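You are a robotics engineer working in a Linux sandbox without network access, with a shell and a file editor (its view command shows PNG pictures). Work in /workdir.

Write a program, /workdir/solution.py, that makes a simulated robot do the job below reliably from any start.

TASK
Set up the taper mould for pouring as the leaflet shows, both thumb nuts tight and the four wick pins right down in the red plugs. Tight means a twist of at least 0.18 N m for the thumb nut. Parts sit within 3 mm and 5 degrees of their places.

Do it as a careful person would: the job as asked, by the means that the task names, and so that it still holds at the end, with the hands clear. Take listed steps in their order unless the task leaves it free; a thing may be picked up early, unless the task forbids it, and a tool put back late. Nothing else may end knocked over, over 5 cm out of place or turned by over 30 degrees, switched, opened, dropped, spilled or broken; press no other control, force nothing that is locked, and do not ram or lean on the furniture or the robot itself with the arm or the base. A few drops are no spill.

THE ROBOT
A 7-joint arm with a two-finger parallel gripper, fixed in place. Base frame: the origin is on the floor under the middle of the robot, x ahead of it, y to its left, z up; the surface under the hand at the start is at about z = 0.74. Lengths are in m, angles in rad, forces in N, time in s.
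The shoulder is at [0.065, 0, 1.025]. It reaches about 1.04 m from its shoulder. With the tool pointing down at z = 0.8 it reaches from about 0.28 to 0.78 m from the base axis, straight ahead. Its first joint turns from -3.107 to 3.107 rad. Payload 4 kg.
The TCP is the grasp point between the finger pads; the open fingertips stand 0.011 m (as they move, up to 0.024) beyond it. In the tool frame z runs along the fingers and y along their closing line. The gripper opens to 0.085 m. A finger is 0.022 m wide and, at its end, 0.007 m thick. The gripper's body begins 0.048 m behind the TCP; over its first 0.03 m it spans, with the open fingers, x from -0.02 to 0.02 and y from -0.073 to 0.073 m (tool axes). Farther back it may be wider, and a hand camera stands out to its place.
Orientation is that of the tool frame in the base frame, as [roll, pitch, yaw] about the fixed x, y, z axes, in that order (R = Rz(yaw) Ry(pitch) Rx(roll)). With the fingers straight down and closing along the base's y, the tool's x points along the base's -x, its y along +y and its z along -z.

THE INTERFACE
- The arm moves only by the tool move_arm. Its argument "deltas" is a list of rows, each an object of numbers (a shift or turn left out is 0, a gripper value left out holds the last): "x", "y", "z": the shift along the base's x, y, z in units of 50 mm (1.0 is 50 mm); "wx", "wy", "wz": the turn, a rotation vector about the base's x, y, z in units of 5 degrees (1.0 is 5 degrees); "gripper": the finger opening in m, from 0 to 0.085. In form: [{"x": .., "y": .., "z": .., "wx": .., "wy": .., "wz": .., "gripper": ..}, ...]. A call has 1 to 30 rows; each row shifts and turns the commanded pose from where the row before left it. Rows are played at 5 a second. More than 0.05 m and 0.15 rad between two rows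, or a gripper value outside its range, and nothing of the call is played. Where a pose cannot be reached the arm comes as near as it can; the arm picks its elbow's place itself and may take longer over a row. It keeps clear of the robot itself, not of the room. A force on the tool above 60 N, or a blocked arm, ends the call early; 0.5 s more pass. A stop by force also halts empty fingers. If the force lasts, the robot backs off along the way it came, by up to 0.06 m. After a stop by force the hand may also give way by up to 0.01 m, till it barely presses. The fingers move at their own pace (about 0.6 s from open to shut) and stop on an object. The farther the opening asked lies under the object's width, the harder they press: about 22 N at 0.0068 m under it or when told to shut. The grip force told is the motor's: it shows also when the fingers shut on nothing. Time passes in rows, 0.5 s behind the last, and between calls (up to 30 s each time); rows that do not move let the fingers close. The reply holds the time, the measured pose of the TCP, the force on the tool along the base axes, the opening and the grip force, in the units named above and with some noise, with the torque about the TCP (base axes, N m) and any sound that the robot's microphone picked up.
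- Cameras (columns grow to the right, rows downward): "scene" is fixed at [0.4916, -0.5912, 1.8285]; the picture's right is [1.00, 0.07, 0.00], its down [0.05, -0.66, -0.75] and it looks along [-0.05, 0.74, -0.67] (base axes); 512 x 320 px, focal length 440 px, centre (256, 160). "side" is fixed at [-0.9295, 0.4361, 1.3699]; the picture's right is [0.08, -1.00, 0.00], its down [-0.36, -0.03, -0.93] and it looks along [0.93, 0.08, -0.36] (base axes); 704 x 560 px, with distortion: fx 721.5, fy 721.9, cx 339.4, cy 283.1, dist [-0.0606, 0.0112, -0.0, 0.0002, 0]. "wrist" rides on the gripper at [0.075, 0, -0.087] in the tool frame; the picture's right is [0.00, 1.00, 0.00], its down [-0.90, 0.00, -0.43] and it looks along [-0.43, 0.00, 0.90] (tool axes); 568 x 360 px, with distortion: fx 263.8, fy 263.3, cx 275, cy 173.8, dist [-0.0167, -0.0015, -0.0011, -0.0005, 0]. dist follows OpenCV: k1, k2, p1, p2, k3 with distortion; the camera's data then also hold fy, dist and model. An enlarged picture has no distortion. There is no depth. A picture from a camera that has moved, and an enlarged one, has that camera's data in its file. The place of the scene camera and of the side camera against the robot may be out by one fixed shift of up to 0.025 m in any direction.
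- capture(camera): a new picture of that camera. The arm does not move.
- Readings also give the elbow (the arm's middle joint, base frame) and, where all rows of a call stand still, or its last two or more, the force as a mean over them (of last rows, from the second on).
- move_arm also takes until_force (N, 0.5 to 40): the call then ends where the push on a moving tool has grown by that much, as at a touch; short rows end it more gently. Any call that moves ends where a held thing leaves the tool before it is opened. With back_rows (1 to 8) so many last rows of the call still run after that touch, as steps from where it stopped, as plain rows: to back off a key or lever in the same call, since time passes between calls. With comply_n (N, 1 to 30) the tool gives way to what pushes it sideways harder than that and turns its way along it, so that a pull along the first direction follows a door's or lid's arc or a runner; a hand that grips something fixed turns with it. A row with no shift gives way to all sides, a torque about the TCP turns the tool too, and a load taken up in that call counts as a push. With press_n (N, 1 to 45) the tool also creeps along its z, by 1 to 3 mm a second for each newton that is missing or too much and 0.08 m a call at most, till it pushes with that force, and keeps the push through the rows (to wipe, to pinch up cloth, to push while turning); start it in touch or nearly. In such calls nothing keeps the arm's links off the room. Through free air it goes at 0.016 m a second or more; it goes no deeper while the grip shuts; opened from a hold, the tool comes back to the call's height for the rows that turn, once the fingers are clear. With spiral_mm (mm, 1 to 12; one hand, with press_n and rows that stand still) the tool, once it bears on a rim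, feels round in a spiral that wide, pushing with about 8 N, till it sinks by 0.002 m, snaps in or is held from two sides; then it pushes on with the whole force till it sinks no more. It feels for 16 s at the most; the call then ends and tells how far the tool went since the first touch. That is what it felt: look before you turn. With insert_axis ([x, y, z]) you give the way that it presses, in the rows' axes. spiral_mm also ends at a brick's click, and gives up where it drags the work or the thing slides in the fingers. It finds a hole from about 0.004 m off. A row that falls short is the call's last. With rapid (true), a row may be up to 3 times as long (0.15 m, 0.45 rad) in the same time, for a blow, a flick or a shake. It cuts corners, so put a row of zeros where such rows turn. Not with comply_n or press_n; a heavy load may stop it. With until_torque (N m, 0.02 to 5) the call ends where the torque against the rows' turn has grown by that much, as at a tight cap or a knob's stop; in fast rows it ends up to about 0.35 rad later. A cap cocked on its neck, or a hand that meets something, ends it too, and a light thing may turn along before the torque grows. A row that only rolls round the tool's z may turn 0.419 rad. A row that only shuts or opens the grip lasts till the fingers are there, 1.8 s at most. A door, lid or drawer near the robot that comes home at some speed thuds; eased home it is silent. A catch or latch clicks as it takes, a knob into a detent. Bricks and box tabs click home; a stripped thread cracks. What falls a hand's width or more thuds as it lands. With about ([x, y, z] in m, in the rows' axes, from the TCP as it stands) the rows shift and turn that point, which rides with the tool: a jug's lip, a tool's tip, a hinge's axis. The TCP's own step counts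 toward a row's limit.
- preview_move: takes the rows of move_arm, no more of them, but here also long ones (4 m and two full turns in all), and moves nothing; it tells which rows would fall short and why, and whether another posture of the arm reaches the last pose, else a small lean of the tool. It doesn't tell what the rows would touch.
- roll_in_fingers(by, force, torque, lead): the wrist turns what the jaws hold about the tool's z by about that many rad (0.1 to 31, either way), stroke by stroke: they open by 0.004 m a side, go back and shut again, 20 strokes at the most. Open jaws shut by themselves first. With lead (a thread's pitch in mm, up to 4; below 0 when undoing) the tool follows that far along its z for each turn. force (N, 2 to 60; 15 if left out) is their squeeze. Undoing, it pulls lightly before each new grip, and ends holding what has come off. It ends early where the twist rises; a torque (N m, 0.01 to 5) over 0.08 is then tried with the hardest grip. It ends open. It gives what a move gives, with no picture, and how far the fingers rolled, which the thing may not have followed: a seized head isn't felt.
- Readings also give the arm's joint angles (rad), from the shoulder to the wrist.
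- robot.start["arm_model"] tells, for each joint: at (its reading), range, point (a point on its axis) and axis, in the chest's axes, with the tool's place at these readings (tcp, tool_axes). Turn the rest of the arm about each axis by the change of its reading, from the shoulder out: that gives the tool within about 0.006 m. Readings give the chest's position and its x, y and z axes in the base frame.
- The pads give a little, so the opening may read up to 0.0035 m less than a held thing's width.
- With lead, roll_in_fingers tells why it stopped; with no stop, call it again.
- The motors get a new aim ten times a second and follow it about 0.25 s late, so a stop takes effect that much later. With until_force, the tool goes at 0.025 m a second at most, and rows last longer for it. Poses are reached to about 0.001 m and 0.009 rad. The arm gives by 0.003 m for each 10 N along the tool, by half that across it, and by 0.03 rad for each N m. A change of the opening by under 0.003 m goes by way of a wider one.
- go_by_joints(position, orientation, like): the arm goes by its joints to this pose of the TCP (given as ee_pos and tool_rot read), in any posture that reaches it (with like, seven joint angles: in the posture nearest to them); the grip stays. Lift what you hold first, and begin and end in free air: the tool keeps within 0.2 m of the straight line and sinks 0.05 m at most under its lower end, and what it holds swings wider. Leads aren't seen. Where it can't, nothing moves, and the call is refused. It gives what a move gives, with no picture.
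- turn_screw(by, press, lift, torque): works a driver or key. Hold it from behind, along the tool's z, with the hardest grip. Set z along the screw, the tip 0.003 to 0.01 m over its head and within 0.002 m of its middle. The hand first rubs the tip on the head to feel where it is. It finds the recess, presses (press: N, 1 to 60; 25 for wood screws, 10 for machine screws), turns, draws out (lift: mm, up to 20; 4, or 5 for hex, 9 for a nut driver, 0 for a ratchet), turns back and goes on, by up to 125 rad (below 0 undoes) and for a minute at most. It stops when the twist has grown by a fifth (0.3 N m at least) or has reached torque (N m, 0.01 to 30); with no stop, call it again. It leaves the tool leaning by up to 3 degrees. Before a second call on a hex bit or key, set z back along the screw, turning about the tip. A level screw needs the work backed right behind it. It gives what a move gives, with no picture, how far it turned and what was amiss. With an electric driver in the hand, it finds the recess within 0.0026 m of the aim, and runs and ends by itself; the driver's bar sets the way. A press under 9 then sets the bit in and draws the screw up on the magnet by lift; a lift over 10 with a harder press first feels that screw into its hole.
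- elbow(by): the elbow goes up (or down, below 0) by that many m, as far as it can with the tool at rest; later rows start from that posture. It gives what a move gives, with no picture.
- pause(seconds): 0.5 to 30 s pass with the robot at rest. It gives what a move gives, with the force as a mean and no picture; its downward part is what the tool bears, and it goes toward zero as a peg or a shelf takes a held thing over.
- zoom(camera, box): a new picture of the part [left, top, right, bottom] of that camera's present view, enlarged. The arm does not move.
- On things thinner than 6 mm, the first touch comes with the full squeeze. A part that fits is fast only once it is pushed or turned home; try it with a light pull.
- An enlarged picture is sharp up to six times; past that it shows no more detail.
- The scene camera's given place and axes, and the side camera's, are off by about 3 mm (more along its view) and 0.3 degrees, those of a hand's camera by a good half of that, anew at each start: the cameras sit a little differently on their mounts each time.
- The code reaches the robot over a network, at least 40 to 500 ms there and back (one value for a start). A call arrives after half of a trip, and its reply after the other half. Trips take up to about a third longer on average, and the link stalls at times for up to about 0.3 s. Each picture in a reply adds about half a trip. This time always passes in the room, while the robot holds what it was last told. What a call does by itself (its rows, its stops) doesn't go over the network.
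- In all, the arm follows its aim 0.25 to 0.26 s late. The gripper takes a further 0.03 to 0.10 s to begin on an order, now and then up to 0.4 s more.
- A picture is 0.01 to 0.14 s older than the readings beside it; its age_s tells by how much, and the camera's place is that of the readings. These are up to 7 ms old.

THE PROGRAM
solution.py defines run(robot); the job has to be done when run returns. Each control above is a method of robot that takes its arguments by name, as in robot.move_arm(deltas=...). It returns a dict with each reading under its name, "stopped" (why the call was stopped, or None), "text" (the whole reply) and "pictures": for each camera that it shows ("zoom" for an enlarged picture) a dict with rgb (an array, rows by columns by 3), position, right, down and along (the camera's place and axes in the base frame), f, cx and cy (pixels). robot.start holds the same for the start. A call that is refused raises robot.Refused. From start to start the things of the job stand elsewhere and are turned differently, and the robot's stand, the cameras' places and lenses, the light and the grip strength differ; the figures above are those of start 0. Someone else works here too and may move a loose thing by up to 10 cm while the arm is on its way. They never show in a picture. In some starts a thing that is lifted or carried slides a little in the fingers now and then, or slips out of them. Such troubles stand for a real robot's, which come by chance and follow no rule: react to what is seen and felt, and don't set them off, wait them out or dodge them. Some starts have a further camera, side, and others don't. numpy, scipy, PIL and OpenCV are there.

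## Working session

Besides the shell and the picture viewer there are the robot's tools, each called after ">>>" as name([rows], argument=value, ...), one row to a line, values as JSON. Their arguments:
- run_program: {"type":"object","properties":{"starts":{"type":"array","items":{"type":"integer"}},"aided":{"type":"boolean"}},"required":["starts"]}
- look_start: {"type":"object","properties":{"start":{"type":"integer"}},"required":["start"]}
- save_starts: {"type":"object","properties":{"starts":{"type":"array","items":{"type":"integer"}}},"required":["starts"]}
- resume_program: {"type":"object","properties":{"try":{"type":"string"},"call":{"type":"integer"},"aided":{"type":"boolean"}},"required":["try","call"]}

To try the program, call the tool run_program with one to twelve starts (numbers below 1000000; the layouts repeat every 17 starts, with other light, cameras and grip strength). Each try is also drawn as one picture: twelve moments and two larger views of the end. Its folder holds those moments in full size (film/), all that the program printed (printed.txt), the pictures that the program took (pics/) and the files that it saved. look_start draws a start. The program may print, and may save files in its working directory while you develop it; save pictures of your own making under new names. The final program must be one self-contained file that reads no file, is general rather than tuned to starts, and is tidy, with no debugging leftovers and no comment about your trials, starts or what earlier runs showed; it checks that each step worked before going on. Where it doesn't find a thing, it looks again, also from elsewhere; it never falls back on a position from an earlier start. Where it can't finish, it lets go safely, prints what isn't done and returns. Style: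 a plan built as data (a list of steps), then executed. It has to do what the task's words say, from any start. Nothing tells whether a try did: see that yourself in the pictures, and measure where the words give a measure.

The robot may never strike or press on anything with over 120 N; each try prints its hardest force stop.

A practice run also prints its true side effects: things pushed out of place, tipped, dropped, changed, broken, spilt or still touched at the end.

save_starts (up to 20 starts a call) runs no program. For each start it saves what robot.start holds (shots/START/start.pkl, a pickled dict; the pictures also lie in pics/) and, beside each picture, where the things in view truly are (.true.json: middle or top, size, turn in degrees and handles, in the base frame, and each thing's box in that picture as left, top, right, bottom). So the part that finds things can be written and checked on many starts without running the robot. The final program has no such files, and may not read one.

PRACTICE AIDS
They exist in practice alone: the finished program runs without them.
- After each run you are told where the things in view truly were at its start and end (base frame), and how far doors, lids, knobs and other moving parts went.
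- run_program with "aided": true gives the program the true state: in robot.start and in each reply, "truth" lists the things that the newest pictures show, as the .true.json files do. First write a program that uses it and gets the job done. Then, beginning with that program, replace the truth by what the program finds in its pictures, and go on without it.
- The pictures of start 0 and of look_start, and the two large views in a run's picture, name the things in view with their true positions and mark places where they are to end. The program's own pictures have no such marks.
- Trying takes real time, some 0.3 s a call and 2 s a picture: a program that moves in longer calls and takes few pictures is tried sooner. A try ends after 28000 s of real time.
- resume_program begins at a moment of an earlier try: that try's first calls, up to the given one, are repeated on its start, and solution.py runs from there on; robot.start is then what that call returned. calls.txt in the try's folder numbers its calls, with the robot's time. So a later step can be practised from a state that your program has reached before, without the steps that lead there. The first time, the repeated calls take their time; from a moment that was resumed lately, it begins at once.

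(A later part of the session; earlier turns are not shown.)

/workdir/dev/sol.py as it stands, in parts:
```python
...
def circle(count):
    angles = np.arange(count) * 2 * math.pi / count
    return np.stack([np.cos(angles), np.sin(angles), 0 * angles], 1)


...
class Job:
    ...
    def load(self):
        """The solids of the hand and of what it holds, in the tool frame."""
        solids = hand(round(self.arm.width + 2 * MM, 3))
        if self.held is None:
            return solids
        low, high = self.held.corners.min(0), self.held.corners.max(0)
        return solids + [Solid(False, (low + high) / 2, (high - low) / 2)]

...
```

View /tmp/show.png

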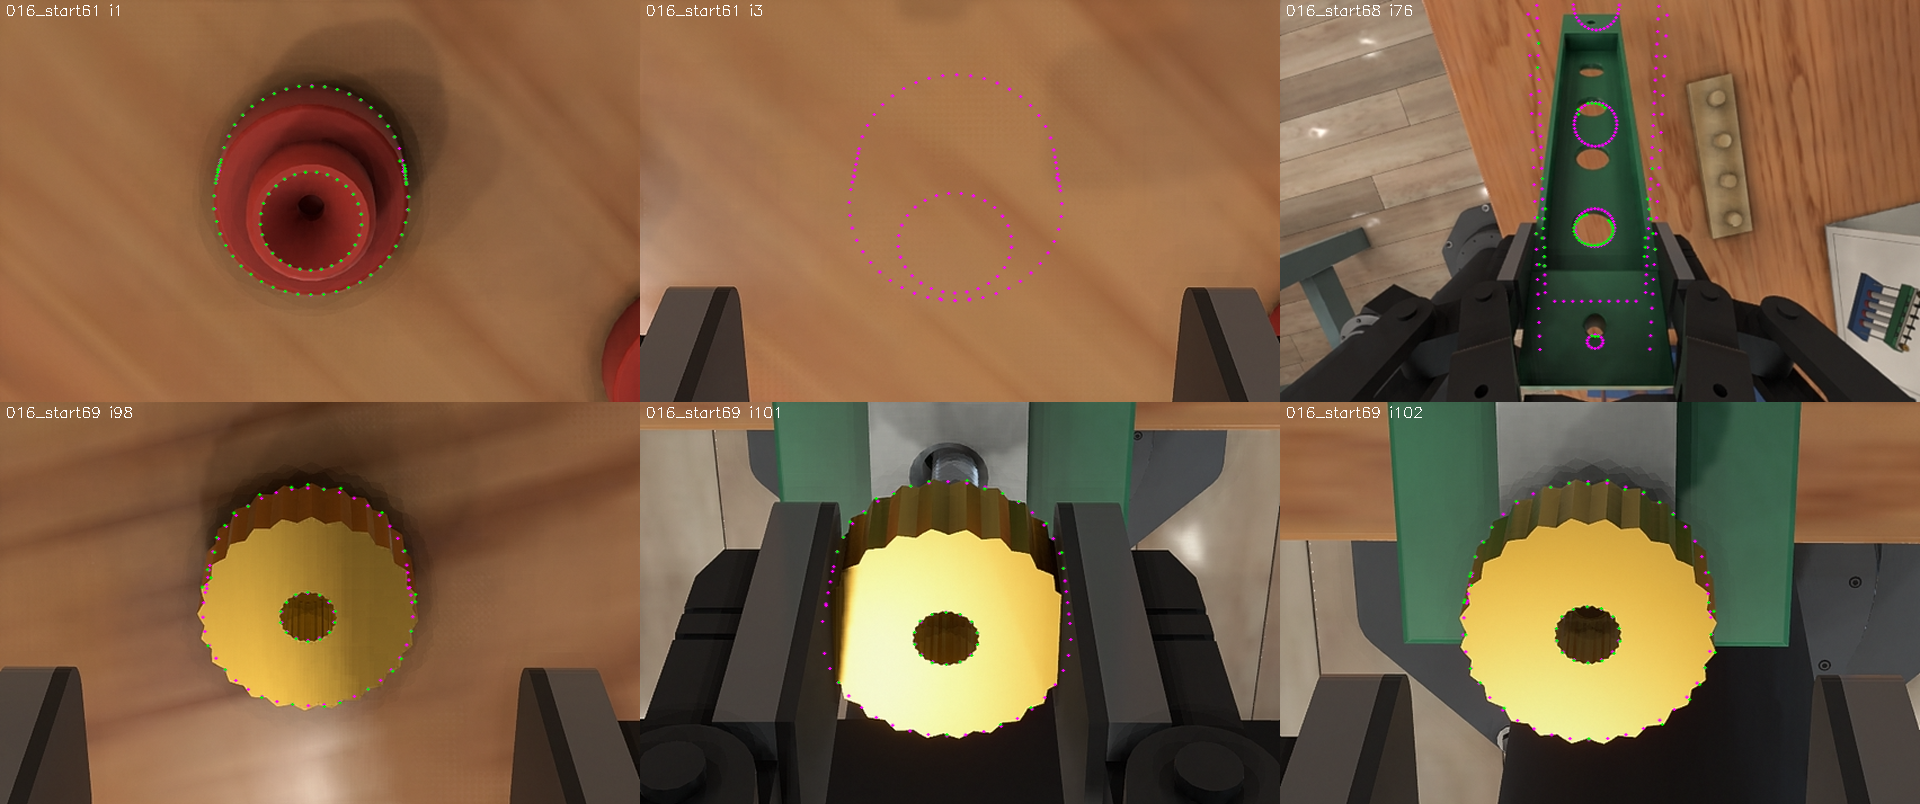

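```bash
cd /workdir; ls runs/002_start0 runs/002_start0/pics runs/003_start0/pics pics | head -60; grep -n 'roll' runs/016_start61/trace.txt | cut -c1-250; ls /tmp/*.png | head -40
```

```text
pics:

runs/002_start0:
calls.txt
film
film.png
pics
printed.txt
solution.py

runs/002_start0/pics:
000_scene.json
000_scene.png
000_side.json
000_side.png
000_wrist.json
000_wrist.png
001_zoom.json
001_zoom.png
002_zoom.json
002_zoom.png

runs/003_start0/pics:
000_scene.json
000_scene.png
000_side.json
000_side.png
000_wrist.json
000_wrist.png
002_wrist.json
002_wrist.png
003_zoom.json
003_zoom.png
004_zoom.json
004_zoom.png
005_zoom.json
005_zoom.png
007_zoom.json
007_zoom.png
008_zoom.json
008_zoom.png
009_zoom.json
009_zoom.png
010_zoom.json
010_zoom.png
396:   #318 t705 roll[0] {'by': 31, 'force': 15, 'torque': 0.27, 'lead': 1} p [ 335.2 -161.3  916.4] F [ 0.8  0.0  0.4] w37.5 j3 0.5 j7 -2.6  fingers rolled: 15.359
400:   #322 t774 roll[0] {'by': 31, 'force': 15, 'torque': 0.27, 'lead': 1} p [ 334.2 -162.1  914.4] F [ 0.3  0.8 -0.3] w39.2 j3 0.8 j7 -2.6  fingers rolled: 15.533
405:   #327 t857 roll[0] {'by': 31, 'force': 15, 'torque': 0.27, 'lead': 1} p [ 335.1 -162.3  913.3] F [ 0.2  0.5  0.2] w39.7 j3 1.5 j7 -2.3 the twist at the wrist rose to the torque asked for fingers rolled: 16.668
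/tmp/a.png
/tmp/b.png
/tmp/m1.png
/tmp/m2.png
/tmp/r.png
/tmp/s52.png
/tmp/s59.png
/tmp/show.png
```

View /workdir/runs/003_start0/pics/003_zoom.png

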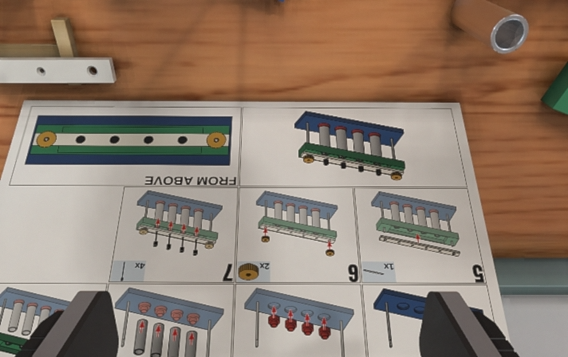

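View /workdir/runs/002_start0/pics/001_zoom.png

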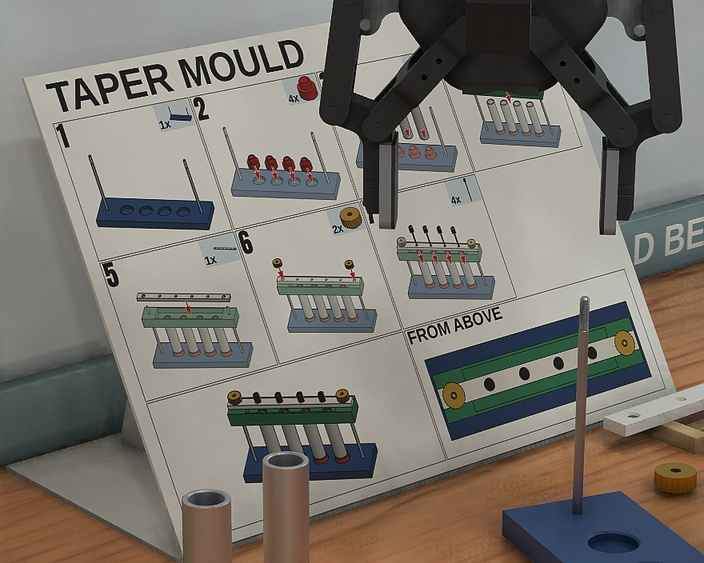

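```bash
cd /workdir; for s in 014_start57 014_start61 015_start57 016_start57 016_start61 016_start68 016_start69; do echo == $s $(tail -1 runs/$s/printed.txt); grep -A1 '^> look_in_hand' runs/$s/trace.txt | grep fit | awk 'NR%2==1' | sed 's/pics \[[0-9]*\]//; s/foot.*//' | cut -c6-; grep '^!!' runs/$s/trace.txt; done
```

```text
== 014_start57 calls 385 real 829 cpu 109
fit plug  q0.94 d [-1.8  0.0  2.4] rot [ 0.0  0.7  0.0] 
fit plug  q0.92 d [-1.7 -0.3  1.8] rot [ 0.4  0.5  0.0] 
fit plug  q0.94 d [-1.1  0.6  1.3] rot [-0.3  0.4  0.0] 
fit plug  q0.93 d [-1.8  0.6  2.5] rot [-0.2  0.5  0.0] 
fit tube  q0.68 d [-1.2 -0.1  1.8] rot [ 0.0 -0.3  0.0] 
fit tube  q0.72 d [-1.7  0.9  1.4] rot [ 0.6 -0.4  0.0] 
fit tube  q0.67 d [-1.5  0.6  2.0] rot [-0.0 -0.2 -0.0] 
fit tube  q0.78 d [-1.0  0.0  0.9] rot [ 0.2 -0.4  0.1] 
fit tube  q0.71 d [ 0.6 -0.3 -0.8] rot [-0.1 -0.4  0.0] 
fit head  q0.81 d [-0.1 -0.0  0.1] rot [ 0.2  0.1  0.0] 
!! Unfinished no further guide is to be seen
== 014_start61 calls 290 real 723 cpu 76
fit plug  q0.94 d [-1.5  0.3  2.3] rot [ 0.1  0.5 -0.0] 
fit plug  q0.95 d [-1.8 -0.1  2.6] rot [-0.1  0.5  0.0] 
fit plug  q0.94 d [-1.8 -0.3  2.2] rot [ 0.2  0.4 -0.0] 
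fit plug  q0.93 d [-1.5  0.2  2.4] rot [-0.0  0.8 -0.0] 
fit tube  q0.74 d [-1.6  0.1  1.8] rot [ 0.5 -0.2  0.0] 
fit tube  q0.71 d [-1.1 -0.3  1.8] rot [-0.0 -0.3  0.0] 
fit tube  q0.77 d [-1.3  0.3  1.7] rot [ 0.2 -0.4  0.0] 
fit tube  q0.65 d [-2.2 -0.3  3.0] rot [-0.2  0.6  0.0] 
fit head  q0.84 d [ 0.1  0.5  1.3] rot [ 0.3 -0.1  0.3] 
!! Setback the base has moved
!! Unfinished held
== 015_start57
== 016_start57 calls 277 real 902 cpu 92
fit plug  q0.95 d [-1.0 -0.1  0.2] rot [ 0.1  0.4 -0.0] 
fit plug  q0.93 d [-0.7 -0.3  0.3] rot [ 0.1  0.4 -0.0] 
fit plug  q0.95 d [-1.2 -0.0  1.4] rot [-0.2 -0.0  0.0] 
fit plug  q0.93 d [-0.8 -0.7 -0.2] rot [ 0.1  0.4  0.0] 
fit tube  q0.74 d [-0.1 -0.3 -0.4] rot [-0.3 -0.2  0.0] 
fit tube  q0.68 d [-0.5  0.0  0.1] rot [ 0.0 -0.2  0.0] 
fit tube  q0.70 d [-0.3  0.4  0.0] rot [ 0.5 -0.3  0.0] 
!! Setback the tube is not in the fingers
!! Setback the tube is not in the fingers
!! Setback the tube is not in the fingers
== 016_start61 calls 399 real 2074 cpu 93
fit plug  q0.92 d [ 0.2 -0.6 -0.5] rot [ 0.1  0.3 -0.0] 
fit plug  q0.95 d [-0.1  0.1 -0.1] rot [ 0.0  0.4 -0.0] 
fit plug  q0.94 d [-0.5 -0.1 -0.5] rot [-0.4 -0.2 -0.0] 
fit plug  q0.90 d [ 0.1 -0.1 -0.3] rot [ 0.0  0.3 -0.0] 
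fit tube  q0.75 d [-0.3  0.1 -0.0] rot [ 0.2 -0.3  0.0] 
fit tube  q0.73 d [-0.5  0.3 -0.2] rot [ 0.0 -0.2 -0.0] 
fit tube  q0.77 d [-0.3  0.3 -0.2] rot [ 0.7 -0.5  0.0] 
fit tube  q0.64 d [-1.1  0.6  1.7] rot [ 0.2  0.6  0.0] 
fit head  q0.88 d [ 0.6  0.3 -0.4] rot [ 0.3 -0.8 -0.0] 
fit guide  q0.91 d [-0.4  0.6 -0.6] rot [ 0.1  0.0  0.0] 
fit nut  q0.86 d [ 0.6  0.1 -0.6] rot [ 0.3 -0.7  0.0] 
!! Setback the plug is not in the fingers
!! Unfinished the base is not to be seen
== 016_start68 calls 317 real 1029 cpu 94
fit plug  q0.90 d [-0.1 -0.0 -0.8] rot [-0.5  0.3  0.0] 
fit plug  q0.94 d [ 0.2 -0.2 -0.9] rot [-0.0  0.5  0.0] 
fit plug  q0.91 d [-0.0 -0.2 -0.5] rot [-0.0  0.7 -0.0] 
fit plug  q0.88 d [-0.2 -0.7 -0.8] rot [-0.0  0.7  0.0] 
fit tube  q0.81 d [-0.1 -0.3 -0.4] rot [-0.6 -0.3 -0.0] 
fit tube  q0.75 d [ 0.6 -0.1 -0.4] rot [-0.5 -0.4 -0.0] 
fit tube  q0.81 d [-0.4 -0.2 -0.1] rot [-0.8 -0.4 -0.0] 
fit tube  q0.78 d [ 0.1 -0.3 -1.0] rot [-0.4 -0.4 -0.0] 
fit head  q0.16 d [-3.7  0.0  1.6] rot [ 0.6  0.8  0.3] 
!! Setback the plug is not in the fingers
!! Setback the tube is not in the fingers
!! Setback the head has shifted in the fingers
!! Setback the head has shifted in the fingers
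== 016_start69 calls 499 real 2660 cpu 123
fit plug  q0.92 d [-0.0 -0.3 -0.0] rot [-0.2  0.4  0.0] 
fit plug  q0.87 d [-1.2 -0.0  0.1] rot [ 0.1  0.4  0.0] 
fit plug  q0.87 d [-0.1 -0.0 -0.1] rot [ 0.1  0.8 -0.0] 
fit plug  q0.87 d [-0.2 -0.3  0.3] rot [ 0.1  0.5 -0.0] 
fit tube  q0.78 d [-0.3 -0.4 -0.2] rot [-0.3 -0.4 -0.0] 
fit tube  q0.71 d [-0.9 -0.3  0.9] rot [ 0.3  0.5 -0.0] 
fit tube  q0.80 d [-0.0  0.1 -0.3] rot [-0.3 -0.2 -0.1] 
fit tube  q0.69 d [-0.0  0.1  0.2] rot [-0.0 -0.1 -0.0] 
fit tube  q0.77 d [ 0.2 -0.4  0.1] rot [-0.5 -0.2 -0.0] 
fit head  q0.78 d [ 1.8 -1.3  3.8] rot [ 0.3  0.8  0.3] 
fit head  q0.86 d [-0.1 -0.0 -0.6] rot [ 0.1 -0.2  0.0] 
fit guide  q0.95 d [-0.2  0.3 -0.3] rot [ 0.0 -0.2  0.0] 
fit nut  q0.82 d [ 0.3 -0.0 -0.1] rot [-0.4 -0.2 -0.0] 
!! Unfinished the base is not to be seengrep: runs/015_start57/trace.txt: No such file or directory
grep: runs/015_start57/trace.txt: No such file or directory
```

```bash
cd /workdir; grep -A14 "take ('tube'" runs/014_start57/trace.txt | grep -v fit | cut -c1-150 | head -50; grep -n -B6 -A3 'base has moved' runs/014_start61/trace.txt | cut -c1-200; sed -n 60,78p runs/016_start68/trace.txt | cut -c1-200;  sed -n 294,309p runs/016_start68/trace.txt | cut -c1-200
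```

```text
> take ('tube', [345.0, 401.0, 782.0], 1)
   #249 t446 move[20]  p [ 345.4  400.1  938.3] F [ 0.3 -0.4 -0.3] w44.7 j3 -1.2 j7 -0.6 
   #252 t451 move[5] {'until_force': 6} p [ 345.1  401.5  876.1] F [ 0.6  0.1 -1.4] w44.7 j3 -1.1 j7 -0.6 
   #254 t454 move[6] {'until_force': 6} p [ 345.2  401.1  830.0] F [ 0.3 -0.8 -0.4] w44.7 j3 -1.1 j7 -0.6 
   #255 t455 move[2]  p [ 345.3  401.1  830.2] F [ 0.3 -0.7  0.3] w26.4 j3 -1.1 j7 -0.6 
   #256 t457 move[4]  p [ 346.0  400.9  870.5] F [ 0.4  0.0 -0.6] w26.4 j3 -1.1 j7 -0.6 
> set_in ('tube', -23)
   #257 t463 move[29]  p [ 456.3  -79.8 1003.6] F [ 0.1 -0.4 -0.3] w26.4 j3 -1.2 j7 -0.6 
> check_base
> look_in_hand
--
> take ('tube', [437.0, 92.0, 782.0], 1)
   #273 t487 move[10]  p [ 436.5   91.6  937.7] F [-0.4  0.2 -0.4] w44.2 j3 -1.2 j7 -0.6 
   #276 t492 move[5] {'until_force': 6} p [ 437.2   90.9  877.8] F [-0.6  0.0  0.2] w44.2 j3 -1.1 j7 -0.7 
   #278 t495 move[6] {'until_force': 6} p [ 437.6   93.3  830.0] F [-0.8  0.5  0.4] w44.2 j3 -1.0 j7 -0.8 
   #279 t496 move[2] {'until_force': 6} p [ 437.5   91.5  830.3] F [-0.1  0.1 -0.6] w44.2 j3 -1.0 j7 -0.8 
   #280 t497 move[2]  p [ 437.1   91.0  829.9] F [-0.1 -0.2  0.5] w25.9 j3 -1.0 j7 -0.8 
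   #281 t499 move[4]  p [ 437.3   90.8  870.2] F [-0.4 -0.3 -0.5] w25.9 j3 -1.1 j7 -0.7 
> set_in ('tube', 23)
   #282 t503 move[16]  p [ 499.6  -69.1 1004.9] F [-0.4 -0.4 -0.3] w25.9 j3 -1.2 j7 -0.6 
> check_base
--
> take ('tube', [478.0, 333.0, 783.0], 1)
   #298 t528 move[15]  p [ 478.2  330.8  938.9] F [-0.5  0.7 -0.1] w43.9 j3 -1.2 j7 -0.5 
   #301 t532 move[5] {'until_force': 6} p [ 478.0  332.0  876.8] F [-0.1  0.7 -0.4] w43.9 j3 -1.1 j7 -0.5 
   #303 t535 move[6] {'until_force': 6} p [ 477.4  333.0  829.5] F [ 0.0  0.4  0.2] w43.9 j3 -1.1 j7 -0.6 
   #304 t536 move[2] {'until_force': 6} p [ 478.4  332.4  830.8] F [ 0.0 -0.1 -0.8] w43.9 j3 -1.1 j7 -0.6 
   #305 t538 move[2]  p [ 478.4  332.4  830.7] F [ 0.0 -0.4  0.5] w25.4 j3 -1.1 j7 -0.6 
   #306 t539 move[4]  p [ 478.4  333.0  871.0] F [ 0.2 -0.3 -1.0] w25.4 j3 -1.1 j7 -0.5 
> set_in ('tube', -69)
   #307 t545 move[27]  p [ 412.2  -92.7 1004.4] F [-0.1 -0.1 -0.7] w25.4 j3 -1.3 j7 -0.5 
> check_base
--
> take ('tube', [764.0, 304.0, 783.0], 0)
   #323 t573 move[22]  p [ 759.5  298.9  938.8] F [-0.4 -0.6 -0.8] w44.2 j3 -1.1 j7 0.2 
   #326 t577 move[4] {'until_force': 6} p [ 760.2  299.0  879.6] F [-0.4  0.1 -0.4] w44.2 j3 -1.1 j7 0.2 
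   #328 t581 move[7] {'until_force': 6} p [ 760.6  299.0  829.4] F [-0.1  0.4  0.4] w44.2 j3 -1.1 j7 0.1 
   #329 t582 move[2]  p [ 760.5  299.3  829.3] F [ 0.4 -0.1  0.1] w25.8 j3 -1.1 j7 0.1 
   #330 t584 move[4]  p [ 760.5  299.7  868.9] F [ 0.6  0.5 -1.0] w25.8 j3 -1.1 j7 0.1 
> set_down
   #331 t589 move[21]  p [  456.2   425.8  1012.2] F [ 1.1  1.1 -0.8] w25.8 j3 -1.2 j7 -0.6 
> look_in_hand
   #333 t597 move[10] {'until_force': 6} p [ 456.6  427.0  837.8] F [ 0.4  0.4  0.4] w25.8 j3 -1.0 j7 -0.8 
--
> take ('tube', [460.0, 430.0, 784.0], 0)
   #337 t604 move[9]  p [ 459.9  430.8  937.9] F [ 0.4 -1.1  0.3] w44.0 j3 -1.1 j7 -0.5 
   #340 t608 move[5] {'until_force': 6} p [ 459.5  431.0  876.9] F [-0.6  0.2  1.0] w44.0 j3 -1.0 j7 -0.5 
   #342 t612 move[6] {'until_force': 6} p [ 461.5  430.7  829.9] F [ 0.9  0.6 -0.1] w44.0 j3 -1.0 j7 -0.6 
   #343 t613 move[2] {'until_force': 6} p [ 460.8  431.0  830.3] F [ 0.5  0.0  0.0] w44.0 j3 -1.0 j7 -0.6 
   #344 t614 move[2]  p [ 460.6  430.4  830.3] F [ 0.1 -0.3  0.6] w25.9 j3 -1.0 j7 -0.6 
341-   #286 t593 move[2]  p [ 650.7 -390.3  778.0] F [ 1.1 -0.2 -0.2] w19.9 j3 -0.4 j7 -1.1 
342-   #287 t594 move[4]  p [ 650.5 -390.4  817.7] F [-0.2  0.2 -0.3] w19.9 j3 -0.4 j7 -1.1 
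343-> set_in ('guide', 0)
344-   #288 t599 move[22]  p [448.0 -87.9 942.9] F [-0.1  0.7 -0.2] w19.9 j3 -1.0 j7 -0.2 
345-> check_base
346-     fit base pics [289] q0.46 d [ 0.4 -0.1 -0.0] rot [-0.0  0.0 -0.1] foot-0.2 err [ 0.4  0.1  0.5] i76
347:!! Setback the base has moved
348-> recover
349-   #290 t602 move[5]  p [447.6 -87.5 994.0] F [ 0.8  0.1 -0.6] w19.9 j3 -1.0 j7 -0.2 
350-!! Unfinished held
   #80 t192 move[5]  p [ 343.4  344.0  824.6] F [-0.7  1.3  0.4] w36.9 j3 -0.9 j7 -0.6 
> check_seat ('plug', -23)
     fit plug pics [81] q0.98 d [ 0.4  0.7  1.4] rot [ 0.3 -0.4  0.0] foot13.4 err [-0.0  0.2  0.5] i7
> choose ('plug', 23)
> take ('plug', [130.0, 548.0, 747.0], 1)
   #82 t198 move[15]  p [ 129.5  550.8  934.8] F [ 0.4 -0.3  0.4] w47.0 j3 -1.0 j7 -0.6 
     fit plug pics [84] q0.96 d [-0.6  0.1 -0.2] rot [-0.1 -0.5  0.0] foot0.5 err [ 0.2 -0.1 -0.3] i8
     fit plug pics [84] q0.96 d [-0.1 -0.3  0.0] rot [-0.0 -0.0 -0.0] foot-0.5 err [ 0.1 -0.4 -1.3] i9
   #85 t205 move[8] {'until_force': 6} p [ 129.5  543.9  806.7] F [ 0.4 -0.8  0.3] w47.0 j3 -0.9 j7 -0.7 
     fit plug pics [84, 86] q0.96 d [ 0.0  0.3  1.0] rot [-0.1  0.0  0.0] foot0.5 err [ 0.1 -0.1 -0.3] i10
     fit plug pics [84, 86] q0.97 d [-0.1 -0.4  0.0] rot [-0.0 -0.0  0.0] foot-0.5 err [ 0.0 -0.5 -1.3] i11
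   #87 t209 move[5] {'until_force': 6} p [ 128.6  547.5  771.8] F [ 0.2 -0.1 -0.1] w47.0 j3 -0.9 j7 -0.8 
   #88 t210 move[2] {'until_force': 6} p [ 128.7  547.7  772.1] F [-0.3 -0.4 -0.1] w47.0 j3 -0.9 j7 -0.8 
   #89 t211 move[2] {'until_force': 6} p [ 128.7  547.7  770.9] F [-0.1 -0.8 -0.1] w47.0 j3 -0.9 j7 -0.8 
   #90 t213 move[2]  p [ 128.3  548.2  771.1] F [-0.4 -0.3  0.2] w28.8 j3 -0.9 j7 -0.7 
   #91 t214 move[4]  p [ 128.8  549.4  811.9] F [ 0.5 -0.3  0.4] w28.8 j3 -0.9 j7 -0.7 
> approach ('plug', 23)
   #92 t218 move[21]  p [ 295.4  459.2  946.2] F [ 0.2 -1.0 -0.2] w0.0 j3 -1.0 j7 -0.5 stopped in row 15: the held thing left the tool; the commanded pose is now the measured one heard: thud
!! Setback the plug is not in the fingers
     fit tube pics [255] q1.00 d [-0.2  1.3  0.8] rot [-0.2  0.0 -0.0] foot26.8 err [ 0.4  0.1 -0.2] i59
> choose ('tube', 69)
> take ('tube', [15.0, 492.0, 784.0], 1)
   #256 t539 move[14]  p [  13.0  492.8  938.8] F [-0.3  0.0  0.2] w44.4 j3 -1.0 j7 -0.4 
     fit tube pics [258] q0.98 d [-1.7  0.3  1.6] rot [-0.7  1.1 -0.0] foot1.2 err [ 0.2  0.0  0.2] i60
     fit tube pics [258] q0.96 d [-0.1  0.1  0.0] rot [-0.0 -0.0 -0.0] foot0.0 err [ 0.1  0.1 -1.0] i61
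   #259 t544 move[5] {'until_force': 6} p [  13.2  491.7  875.6] F [-0.6  0.6  0.5] w43.6 j3 -1.0 j7 -0.4 
     fit tube pics [258, 260] q0.97 d [ 0.0 -0.2  0.9] rot [-0.7 -0.2 -0.0] foot0.9 err [ 0.1 -0.1 -0.1] i62
     fit tube pics [258, 260] q0.95 d [-0.1  0.2  0.0] rot [-0.0 -0.0 -0.0] foot0.0 err [ 0.1  0.1 -1.0] i63
   #261 t548 move[6] {'until_force': 6} p [  12.5  491.1  827.9] F [ 0.3  0.4  0.1] w43.6 j3 -0.9 j7 -0.5 
   #262 t549 move[2] {'until_force': 6} p [  12.9  491.8  828.8] F [-0.8 -0.7 -0.4] w43.9 j3 -0.9 j7 -0.5 
   #263 t550 move[2]  p [  13.0  491.8  828.8] F [-0.2 -0.5  0.0] w25.5 j3 -0.9 j7 -0.5 
   #264 t552 move[4]  p [  13.4  493.7  868.6] F [-0.4  0.5 -0.1] w25.5 j3 -1.0 j7 -0.4 
> approach ('tube', 69)
   #265 t556 move[24]  p [  280.8   463.9  1000.2] F [ 0.4  0.0 -0.4] w0.1 j3 -0.9 j7 -0.4 stopped in row 17: the held thing left the tool; the commanded pose is now the measured one heard: thud
!! Setback the tube is not in the fingers
```

```bash
cd /workdir; cat dev/tplan.py; sed -n 78,125p runs/016_start68/trace.txt | grep -E '^>|stock|!!' | cut -c1-250;  sed -n '309,380p' runs/016_start68/trace.txt | cut -c1-200 | grep -v -E 'move\[(8|9)\]  p'; cat dev/tfind.py
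```

```text
import sys; sys.path.insert(0,'/workdir/dev')
from util import *
import time
t0=time.time(); S=load_src(); print('load %.1f'%(time.time()-t0),{k.name:len(v) for k,v in S.HOLDS.items()})
from tfind import views,L
for s in L:
    if len(sys.argv)>1 and str(s) not in sys.argv: continue
    V,bench=views(s); things=[]
    for kind in S.SIGNS:
        C=S.Chart(V,(0.35,0.2),0.75,bench); F=C.find(kind,kind.count)
        if kind is S.LEAFLET and F: V=[v.behind([(F[0],[S.block(218,(-6,315),(-2,14))])]) for v in V]
        things+=[(kind,p) for p in F]
    fx=C.fixtures(); pts,room=C.clearings()
    pickle.dump(([(k.name,p) for k,p in things],fx,pts,room),open(f'/tmp/w{s}.pkl','wb'))
    print(s,[(k.name,sum(a is k for a,_ in things)) for k in S.SIGNS if sum(a is k for a,_ in things)!=k.count],len(fx),len(pts))
!! Setback the plug is not in the fingers
> recover
> search
   stock [] leaflet True [('head', 2, 0), ('guide', 1, 3), ('plug', 1, 1), ('plug', 1, 1), ('nut', 141, 0), ('nut', 1, 0), ('tube', 2, 1), ('tube', 2, 1), ('tube', 1, 0), ('tube', 2, 0), ('pin', 3, 1), ('pin', 3, 1), ('pin', 4, 1), ('pin', 4, 0), ('p
> choose ('plug', 23)
> take ('plug', [208.0, 516.0, 747.0], 0)
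> approach ('plug', 23)
> follow_base
> look_in_hand
> set_in ('plug', 23)
> look_in_hand
> let_go
> check_seat ('plug', 23)
> choose ('plug', -69)
> take ('plug', [10.0, 647.0, 746.0], 1)
!! Setback the tube is not in the fingers
> recover
   #266 t558 move[5]  p [  279.5   465.7  1052.3] F [-0.5  0.4  0.5] w0.1 j3 -0.9 j7 -0.4 
> search
   #267 t564 move[23]  p [  -2.5  499.2 1137.9] F [ 0.7  0.3  0.3] w85.1 j3 -0.6 j7 -2.0 
   stock [] leaflet True [('head', 2, 0), ('guide', 1, 3), ('nut', 141, 0), ('nut', 1, 0), ('pin', 3, 1), ('pin', 3, 1), ('pin', 4, 1), ('pin', 4, 0), ('tube', 3, 1)]
> choose ('tube', 69)
> take ('tube', [171.0, 496.0, 783.0], 1)
   #282 t586 move[23]  p [ 174.5  495.2  925.7] F [-0.2 -0.2  0.0] w43.7 j3 -0.9 j7 -0.5 
     fit tube pics [284] q0.94 d [-1.3  0.5  2.2] rot [-0.5  1.3 -0.0] foot0.9 err [-0.0 -0.3 -0.1] i64
     fit tube pics [284] q0.93 d [-0.1  0.2  0.0] rot [-0.0 -0.0 -0.0] foot0.0 err [-0.1 -0.1 -1.0] i65
   #285 t590 move[4] {'until_force': 6} p [ 169.7  499.8  876.6] F [ 0.0  1.2  0.4] w43.7 j3 -0.8 j7 -0.6 
     fit tube pics [284, 286] q0.94 d [ 0.0 -0.2  0.9] rot [-0.8  0.0 -0.0] foot0.9 err [-0.1 -0.3 -0.1] i66
     fit tube pics [284, 286] q0.92 d [-0.1  0.2  0.0] rot [-0.0 -0.0 -0.0] foot0.0 err [-0.1 -0.2 -1.0] i67
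   #287 t594 move[6] {'until_force': 6} p [ 170.9  495.0  828.5] F [-0.2 -0.6  0.1] w43.7 j3 -0.8 j7 -0.6 
   #288 t595 move[2] {'until_force': 6} p [ 170.2  496.9  828.6] F [-0.5 -0.2 -0.4] w43.7 j3 -0.8 j7 -0.6 
   #289 t596 move[2]  p [ 170.1  497.0  828.9] F [ 0.5  0.0 -0.6] w25.6 j3 -0.8 j7 -0.6 
   #290 t598 move[4]  p [ 168.2  496.6  868.8] F [-0.2  0.4 -0.6] w25.6 j3 -0.9 j7 -0.6 
> approach ('tube', 69)
   #291 t603 move[19]  p [  419.9   384.5  1003.4] F [-0.5  0.4 -1.0] w25.4 j3 -0.8 j7 -0.4 
> follow_base
     fit base pics [292] q0.94 d [ 0.3  0.5  0.0] rot [-0.0 -0.0 -0.1] foot0.0 err [ 0.5  0.6  0.1] i68
> look_in_hand
     fit tube pics [293] q0.78 d [ 0.1 -0.3 -1.0] rot [-0.4 -0.4 -0.0] foot175.5 err [-0.4  0.6  0.5] i69
   #294 t610 move[8] {'until_force': 6} p [ 418.1  388.5  872.7] F [-0.5 -0.9 -0.1] w25.4 j3 -0.8 j7 -0.5 
> set_in ('tube', 69)
> look_in_hand
     fit tube pics [295] q0.81 d [ 0.3  0.0  0.2] rot [-0.1  0.1 -0.0] foot44.7 err [-0.0  0.6 -0.3] i70
   #296 t612 move[2] {'until_force': 6} p [ 419.0  387.8  866.8] F [-0.1 -0.1 -0.9] w25.4 j3 -0.7 j7 -0.5 
   #297 t613 move[2] {'until_force': 6} p [ 418.6  387.1  866.5] F [-0.4 -0.3 -0.8] w25.4 j3 -0.8 j7 -0.5 
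   #298 t614 move[2] {'until_force': 6} p [ 418.3  386.2  866.9] F [ 0.2  0.1 -0.5] w25.4 j3 -0.7 j7 -0.5 
   #299 t615 move[2] {'until_force': 6} p [ 418.5  386.4  867.2] F [-0.3 -0.6 -0.1] w25.4 j3 -0.7 j7 -0.5 
   #300 t618 move[8] {'until_force': 5} p [ 419.9  387.3  854.9] F [-0.4 -0.1 -0.2] w25.4 j3 -0.7 j7 -0.5 stopped in row 8: the force on the tool changed by as much as was asked; the commanded pose no
> let_go
   #301 t619 move[2]  p [ 419.9  387.3  854.9] F [ 0.1  1.0  0.5] w33.0 j3 -0.7 j7 -0.5 
   #302 t621 move[5]  p [ 420.9  386.8  900.4] F [-0.4 -0.8  0.0] w33.0 j3 -0.8 j7 -0.5 
> check_seat ('tube', 69)
     fit tube pics [303] q1.00 d [ 0.4  0.7  1.1] rot [-0.2  0.1 -0.0] foot27.1 err [ 0.0  1.0  0.1] i71
> choose ('head', 0)
> stage ('head', 0) ('head', [266.0, 803.0, 742.0], 0)
> clearings ('head', [266.0, 803.0, 742.0], 0)
> take ('head', [266.0, 803.0, 742.0], 0)
   #304 t634 move[16]  p [ 292.2  706.0  937.9] F [ 0.4  0.6  0.5] w66.3 j3 -0.9 j7 0.6 
     fit head pics [306] q1.00 d [-0.6 -0.2  1.4] rot [ 0.1 -0.2  0.0] foot0.7 err [-0.3 -0.7 -0.3] i72
     fit head pics [306] q1.00 d [-0.0 -0.0  0.0] rot [ 0.0 -0.0 -0.0] foot0.0 err [-0.3 -0.7 -1.0] i73
   #307 t641 move[8] {'until_force': 6} p [ 299.7  730.9  809.0] F [ 0.5  0.4 -0.9] w66.3 j3 -0.9 j7 0.7 
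     fit head pics [306, 308] q1.00 d [-0.3 -0.1  1.1] rot [ 0.4  0.1 -0.0] foot1.1 err [-0.5 -0.8  0.1] i74
     fit head pics [306, 308] q0.99 d [ 0.1 -0.0  0.0] rot [-0.0 -0.0 -0.0] foot0.0 err [-0.5 -0.8 -1.0] i75
   #309 t644 move[6] {'until_force': 6} p [ 301.2  729.9  767.3] F [ 0.2  0.3 -0.6] w66.3 j3 -0.9 j7 0.7 
   #310 t646 move[2] {'until_force': 6} p [ 300.0  729.1  768.7] F [-0.1  0.3 -0.4] w66.3 j3 -0.9 j7 0.7 
   #311 t648 move[2]  p [ 300.7  728.8  769.2] F [ 0.0 -1.4  1.3] w48.1 j3 -0.9 j7 0.7 
   #312 t649 move[4]  p [ 300.3  729.6  811.2] F [ 0.2  0.2 -1.4] w48.1 j3 -0.9 j7 0.7 
> set_down
   #313 t654 move[20]  p [  102.7   538.3  1010.0] F [ 0.1  0.0 -3.4] w48.1 j3 -1.2 j7 0.2 
> look_in_hand
     fit head pics [314] q0.16 d [-3.7  0.0  1.6] rot [ 0.6  0.8  0.3] foot238.2 err [-9.2 19.0 58.2] i76
!! Setback the head has shifted in the fingers
   cpu stage 9
> recover
   #315 t656 move[5]  p [  102.2   538.1  1058.5] F [ 0.6  0.0 -4.2] w48.1 j3 -1.2 j7 0.2 
> put_away
> clearings ('head', [62.0, 609.0, 1032.0], 0)
> set_down
   #316 t665 move[7]  p [  100.2   538.3  1009.2] F [ 0.1  0.6 -4.9] w48.1 j3 -1.2 j7 0.2 
> look_in_hand
     fit head pics [317] q0.18 d [-2.9 -0.3 -0.4] rot [ 0.2  1.7 -0.1] foot239.9 err [-9.7 18.8 59.9] i77
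!! Setback the head has shifted in the fingers
import sys; sys.path.insert(0,'/workdir/dev')
from util import *
import time
S=load_src(); L=logs()
N={'base':'mould base','plug':'tip plug','tube':'mould tube','head':'pouring head','guide':'pin guide','pin':'wick pin','nut':'thumb nut','leaflet':'x'}
def views(s):
    T,log=L[s]
    V=[S.View(z).behind([(tool,S.hand(w+.002))]) for t,tool,w,z in log if t=='survey']
    B=S.Chart(V,(0.35,0.2),0.75).find(S.BASE,1)[0]
    m,p,q=S.calibrate(S.BASE,S.pose([*B[:2,3],0.74],S.turn(np.arctan2(B[1,0],B[0,0])*S.Z)),[S.View(z).behind([(tool,S.hand(w+.002))]) for t,tool,w,z in log if t!='survey'])
    for v in V: v.camera=v.camera@m
    return V,S.Chart(V,(0.35,0.2),0.75).bench_under(p[:3,3])
if __name__=='__main__':
  for s,(T,log) in L.items():
    if len(sys.argv)>1 and str(s) not in sys.argv: continue
    V,bench=views(s)
    print('==',s)
    for kind in S.SIGNS:
        if kind is S.BASE: continue
        t0=time.time(); C=S.Chart(V,(0.35,0.2),0.75,bench); F=C.find(kind,kind.count)
        if kind is S.LEAFLET and F: V=[v.behind([(F[0],[S.block(218,(-6,315),(-2,14))])]) for v in V]
        tr=[np.array(t['centre']) for t in T if t['name']==N[kind.name]]
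        mid=(kind.skin.max(0)+kind.skin.min(0))/2
        err=lambda p:min([1000*np.linalg.norm(S.carry(p,mid)-c) for c in tr]+[999])
        print(' %-7s %d %.0fs'%(kind.name,len(F),time.time()-t0),' '.join('%s%d:%.2f/%.2f(%.0f,%.0f)'%('*' if any(p is f for f in F) else '',i,sc,q,err(p),np.degrees(S.lean(p))) for i,sc,p,q in sorted(C.dbg,key=lambda d:-d[3]*d[1])[:kind.count+2]))
```

```bash
cd /workdir; ls shots/5 shots/5/pics; python3 - <<'E'
import json,glob,numpy as np
for s in range(17):
    T={}
    for st in (s,s+17,s+34):
      for f in glob.glob(f'shots/{st}/pics/*.true.json'):
        d=json.load(open(f)); d=d if isinstance(d,list) else d.get('things',d)
        for t in d: T[(t['name'],tuple(np.round(t['centre'],2)))]=t
    if s==5: print([t for t in T.values() if t['name'] in('pouring head','mould tube')])
    out=[]
    for n in ('mould base','pouring head','pin guide','mould tube','tip plug','thumb nut','wick pin'):
        L=[t for t in T.values() if t['name']==n]
        r=[np.hypot(t['centre'][0]-.06,t['centre'][1]) for t in L]
        if not L: out.append(n+' -'); continue
        t=L[0]; b=np.degrees(np.arctan2(t['centre'][1],t['centre'][0]-.06))
        if len(L)==1 and n in('mould base','pouring head','pin guide'): out.append('%s r%.2f b%4.0f y%4.0f'%(n.split()[1],r[0],b,(t.get('turn_deg',t.get('yaw_deg',0))-b+90)%180-90))
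        else: out.append('%s %.2f-%.2f'%(n.split()[1],min(r),max(r)))
    print('%2d'%s,' | '.join(out))
E
```

```text
shots/5:
pics
start.pkl

shots/5/pics:
000_scene.json
000_scene.png
000_scene.true.json
000_side.json
000_side.png
000_side.true.json
000_wrist.json
000_wrist.png
000_wrist.true.json
 0 base r0.46 b  50 y -50 | head r0.83 b  76 y -76 | guide r0.70 b  24 y -24 | tube 0.49-0.64 | plug 0.39-0.65 | nut 0.59-0.59 | pin 0.60-0.66
 1 base r0.44 b   2 y  -2 | head r0.86 b  34 y -34 | guide r0.66 b -17 y  17 | tube 0.44-0.82 | plug 0.43-0.65 | nut 0.41-0.41 | pin 0.54-0.60
 2 base r0.53 b  16 y -16 | head r0.80 b  48 y -48 | guide r0.61 b -15 y  15 | tube 0.41-0.75 | plug 0.37-0.61 | nut 0.42-0.42 | pin 0.49-0.54
 3 base r0.37 b   4 y  -4 | head r0.68 b  34 y -34 | guide r0.60 b -17 y  17 | tube 0.41-0.79 | plug 0.48-0.74 | nut 0.44-0.44 | pin 0.49-0.55
 4 base r0.51 b  47 y -47 | head r0.78 b  73 y -73 | guide r0.74 b  28 y -28 | tube 0.58-0.83 | plug 0.46-0.66 | nut 0.47-0.47 | pin 0.63-0.66
[{'name': 'mould tube', 'centre': [0.343, 0.404, 0.785], 'size': [0.026, 0.026, 0.09], 'yaw': 53.0, 'tilt': 0, 'foot_top_z': [0.74, 0.83], 'box': [146, 139, 157, 165]}, {'name': 'mould tube', 'centre': [0.437, 0.548, 0.785], 'size': [0.026, 0.026, 0.09], 'yaw': 124.0, 'tilt': 0, 'foot_top_z': [0.74, 0.83], 'box': [151, 115, 161, 140]}, {'name': 'mould tube', 'centre': [0.556, 0.488, 0.795], 'size': [0.026, 0.026, 0.09], 'yaw': 68.0, 'tilt': 0, 'foot_top_z': [0.75, 0.84], 'box': [187, 109, 196, 133]}, {'name': 'mould tube', 'centre': [0.609, 0.431, 0.775], 'size': [0.026, 0.026, 0.09], 'yaw': 29.0, 'tilt': 58, 'foot_top_z': [0.738, 0.813], 'box': [202, 116, 222, 138]}, {'name': 'pouring head', 'centre': [0.638, 0.445, 0.752], 'size': [0.264, 0.048, 0.024], 'yaw': -88.0, 'tilt':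 0, 'foot_top_z': [0.74, 0.764], 'box': [194, 112, 243, 147]}]
 5 base r0.46 b  20 y -20 | head r0.73 b  38 y -38 | guide r0.61 b -15 y  15 | tube 0.49-0.70 | plug 0.51-0.75 | nut 0.29-0.29 | pin 0.51-0.53
 6 base r0.42 b -10 y  10 | head r0.64 b  24 y -24 | guide r0.67 b -29 y  29 | tube 0.39-0.77 | plug 0.39-0.64 | nut 0.48-0.48 | pin 0.54-0.61
 7 base r0.60 b  44 y -44 | head r0.81 b  70 y -70 | guide r0.72 b  20 y -20 | tube 0.41-0.51 | plug 0.36-0.58 | nut 0.49-0.49 | pin 0.60-0.67
 8 base r0.39 b   7 y  -7 | head r0.64 b  27 y -27 | guide r0.66 b -30 y  30 | tube 0.44-0.71 | plug 0.36-0.49 | nut 0.36-0.36 | pin 0.50-0.55
 9 base r0.45 b  45 y -45 | head r0.80 b  68 y -68 | guide r0.71 b  23 y -23 | tube 0.50-0.78 | plug 0.45-0.64 | nut 0.45-0.45 | pin 0.59-0.65
10 base r0.42 b -22 y  22 | head r0.62 b  23 y -23 | guide r0.71 b -33 y  33 | tube 0.29-0.69 | plug 0.38-0.54 | nut 0.47-0.47 | pin 0.55-0.65
11 base r0.53 b  73 y -73 | head r0.81 b  82 y -82 | guide r0.65 b  38 y -38 | tube 0.61-0.76 | plug 0.56-0.81 | nut 0.45-0.45 | pin 0.56-0.58
12 base r0.46 b  13 y -13 | head r0.81 b  36 y -36 | guide r0.63 b -19 y  19 | tube 0.34-0.74 | plug 0.44-0.60 | nut 0.38-0.38 | pin 0.50-0.55
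13 base r0.35 b  -9 y   9 | head r0.60 b  18 y -18 | guide r0.67 b -27 y  27 | tube 0.32-0.57 | plug 0.42-0.49 | nut 0.50-0.50 | pin 0.54-0.58
14 base r0.45 b  55 y -55 | head r0.78 b  79 y -79 | guide r0.68 b  28 y -28 | tube 0.58-0.74 | plug 0.55-0.83 | nut 0.42-0.42 | pin 0.56-0.60
15 base r0.37 b  10 y -10 | head r0.82 b  36 y -36 | guide r0.62 b -20 y  20 | tube 0.52-0.68 | plug 0.37-0.53 | nut 0.30-0.30 | pin 0.49-0.56
16 base r0.43 b  17 y -17 | head r0.70 b  34 y -34 | guide r0.63 b -19 y  19 | tube 0.43-0.78 | plug 0.41-0.65 | nut 0.52-0.52 | pin 0.51-0.54
```

```bash
cd /workdir; python3 - <<'E'
import json,glob,numpy as np,cv2
ims=[]
for s in range(17):
    T={}
    for st in (s,s+17,s+34):
      for f in glob.glob(f'shots/{st}/pics/*.true.json'):
        d=json.load(open(f)); d=d if isinstance(d,list) else d.get('things',d)
        for t in d: T[(t['name'],tuple(np.round(t['centre'],2)))]=t
    im=np.full((400,340,3),255,np.uint8); k=290
    P=lambda x,y:(int(20+(x+.2)*k),int(285-y*k))
    for r in(.3,.72,.9): cv2.circle(im,P(.06,0),int(r*k),(200,200,200),1)
    for t in T.values():
        col={'mould base':(200,60,0),'pouring head':(0,160,0),'pin guide':(120,120,120),'mould tube':(160,160,0),'tip plug':(0,0,220),'thumb nut':(0,170,230),'wick pin':(0,0,0)}.get(t['name'],(200,0,200))
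        a=np.radians(t['yaw']); sx,sy=t['size'][:2]
        if t.get('tilt',0)>20: sx=t['size'][2]; col=(255,0,255)
        R=np.array([[np.cos(a),-np.sin(a)],[np.sin(a),np.cos(a)]])
        c=[P(*(np.array(t['centre'][:2])+R@[i*sx/2,j*sy/2])) for i,j in((1,1),(1,-1),(-1,-1),(-1,1))]
        cv2.fillPoly(im,[np.array(c)],col)
    cv2.putText(im,str(s),(5,20),0,.7,(0,0,0),2); im[-1]=0; im[:,-1]=0; ims.append(im)
ims.append(np.zeros_like(im))
cv2.imwrite('/tmp/a.png',np.vstack([np.hstack(ims[i:i+6]) for i in(0,6,12)]))
print({t['name'] for t in T.values()})
E
```

```text
{'mould tube', 'mould base', 'thumb nut', 'pin guide', 'wick pin', 'tip plug', 'pouring head'}
```

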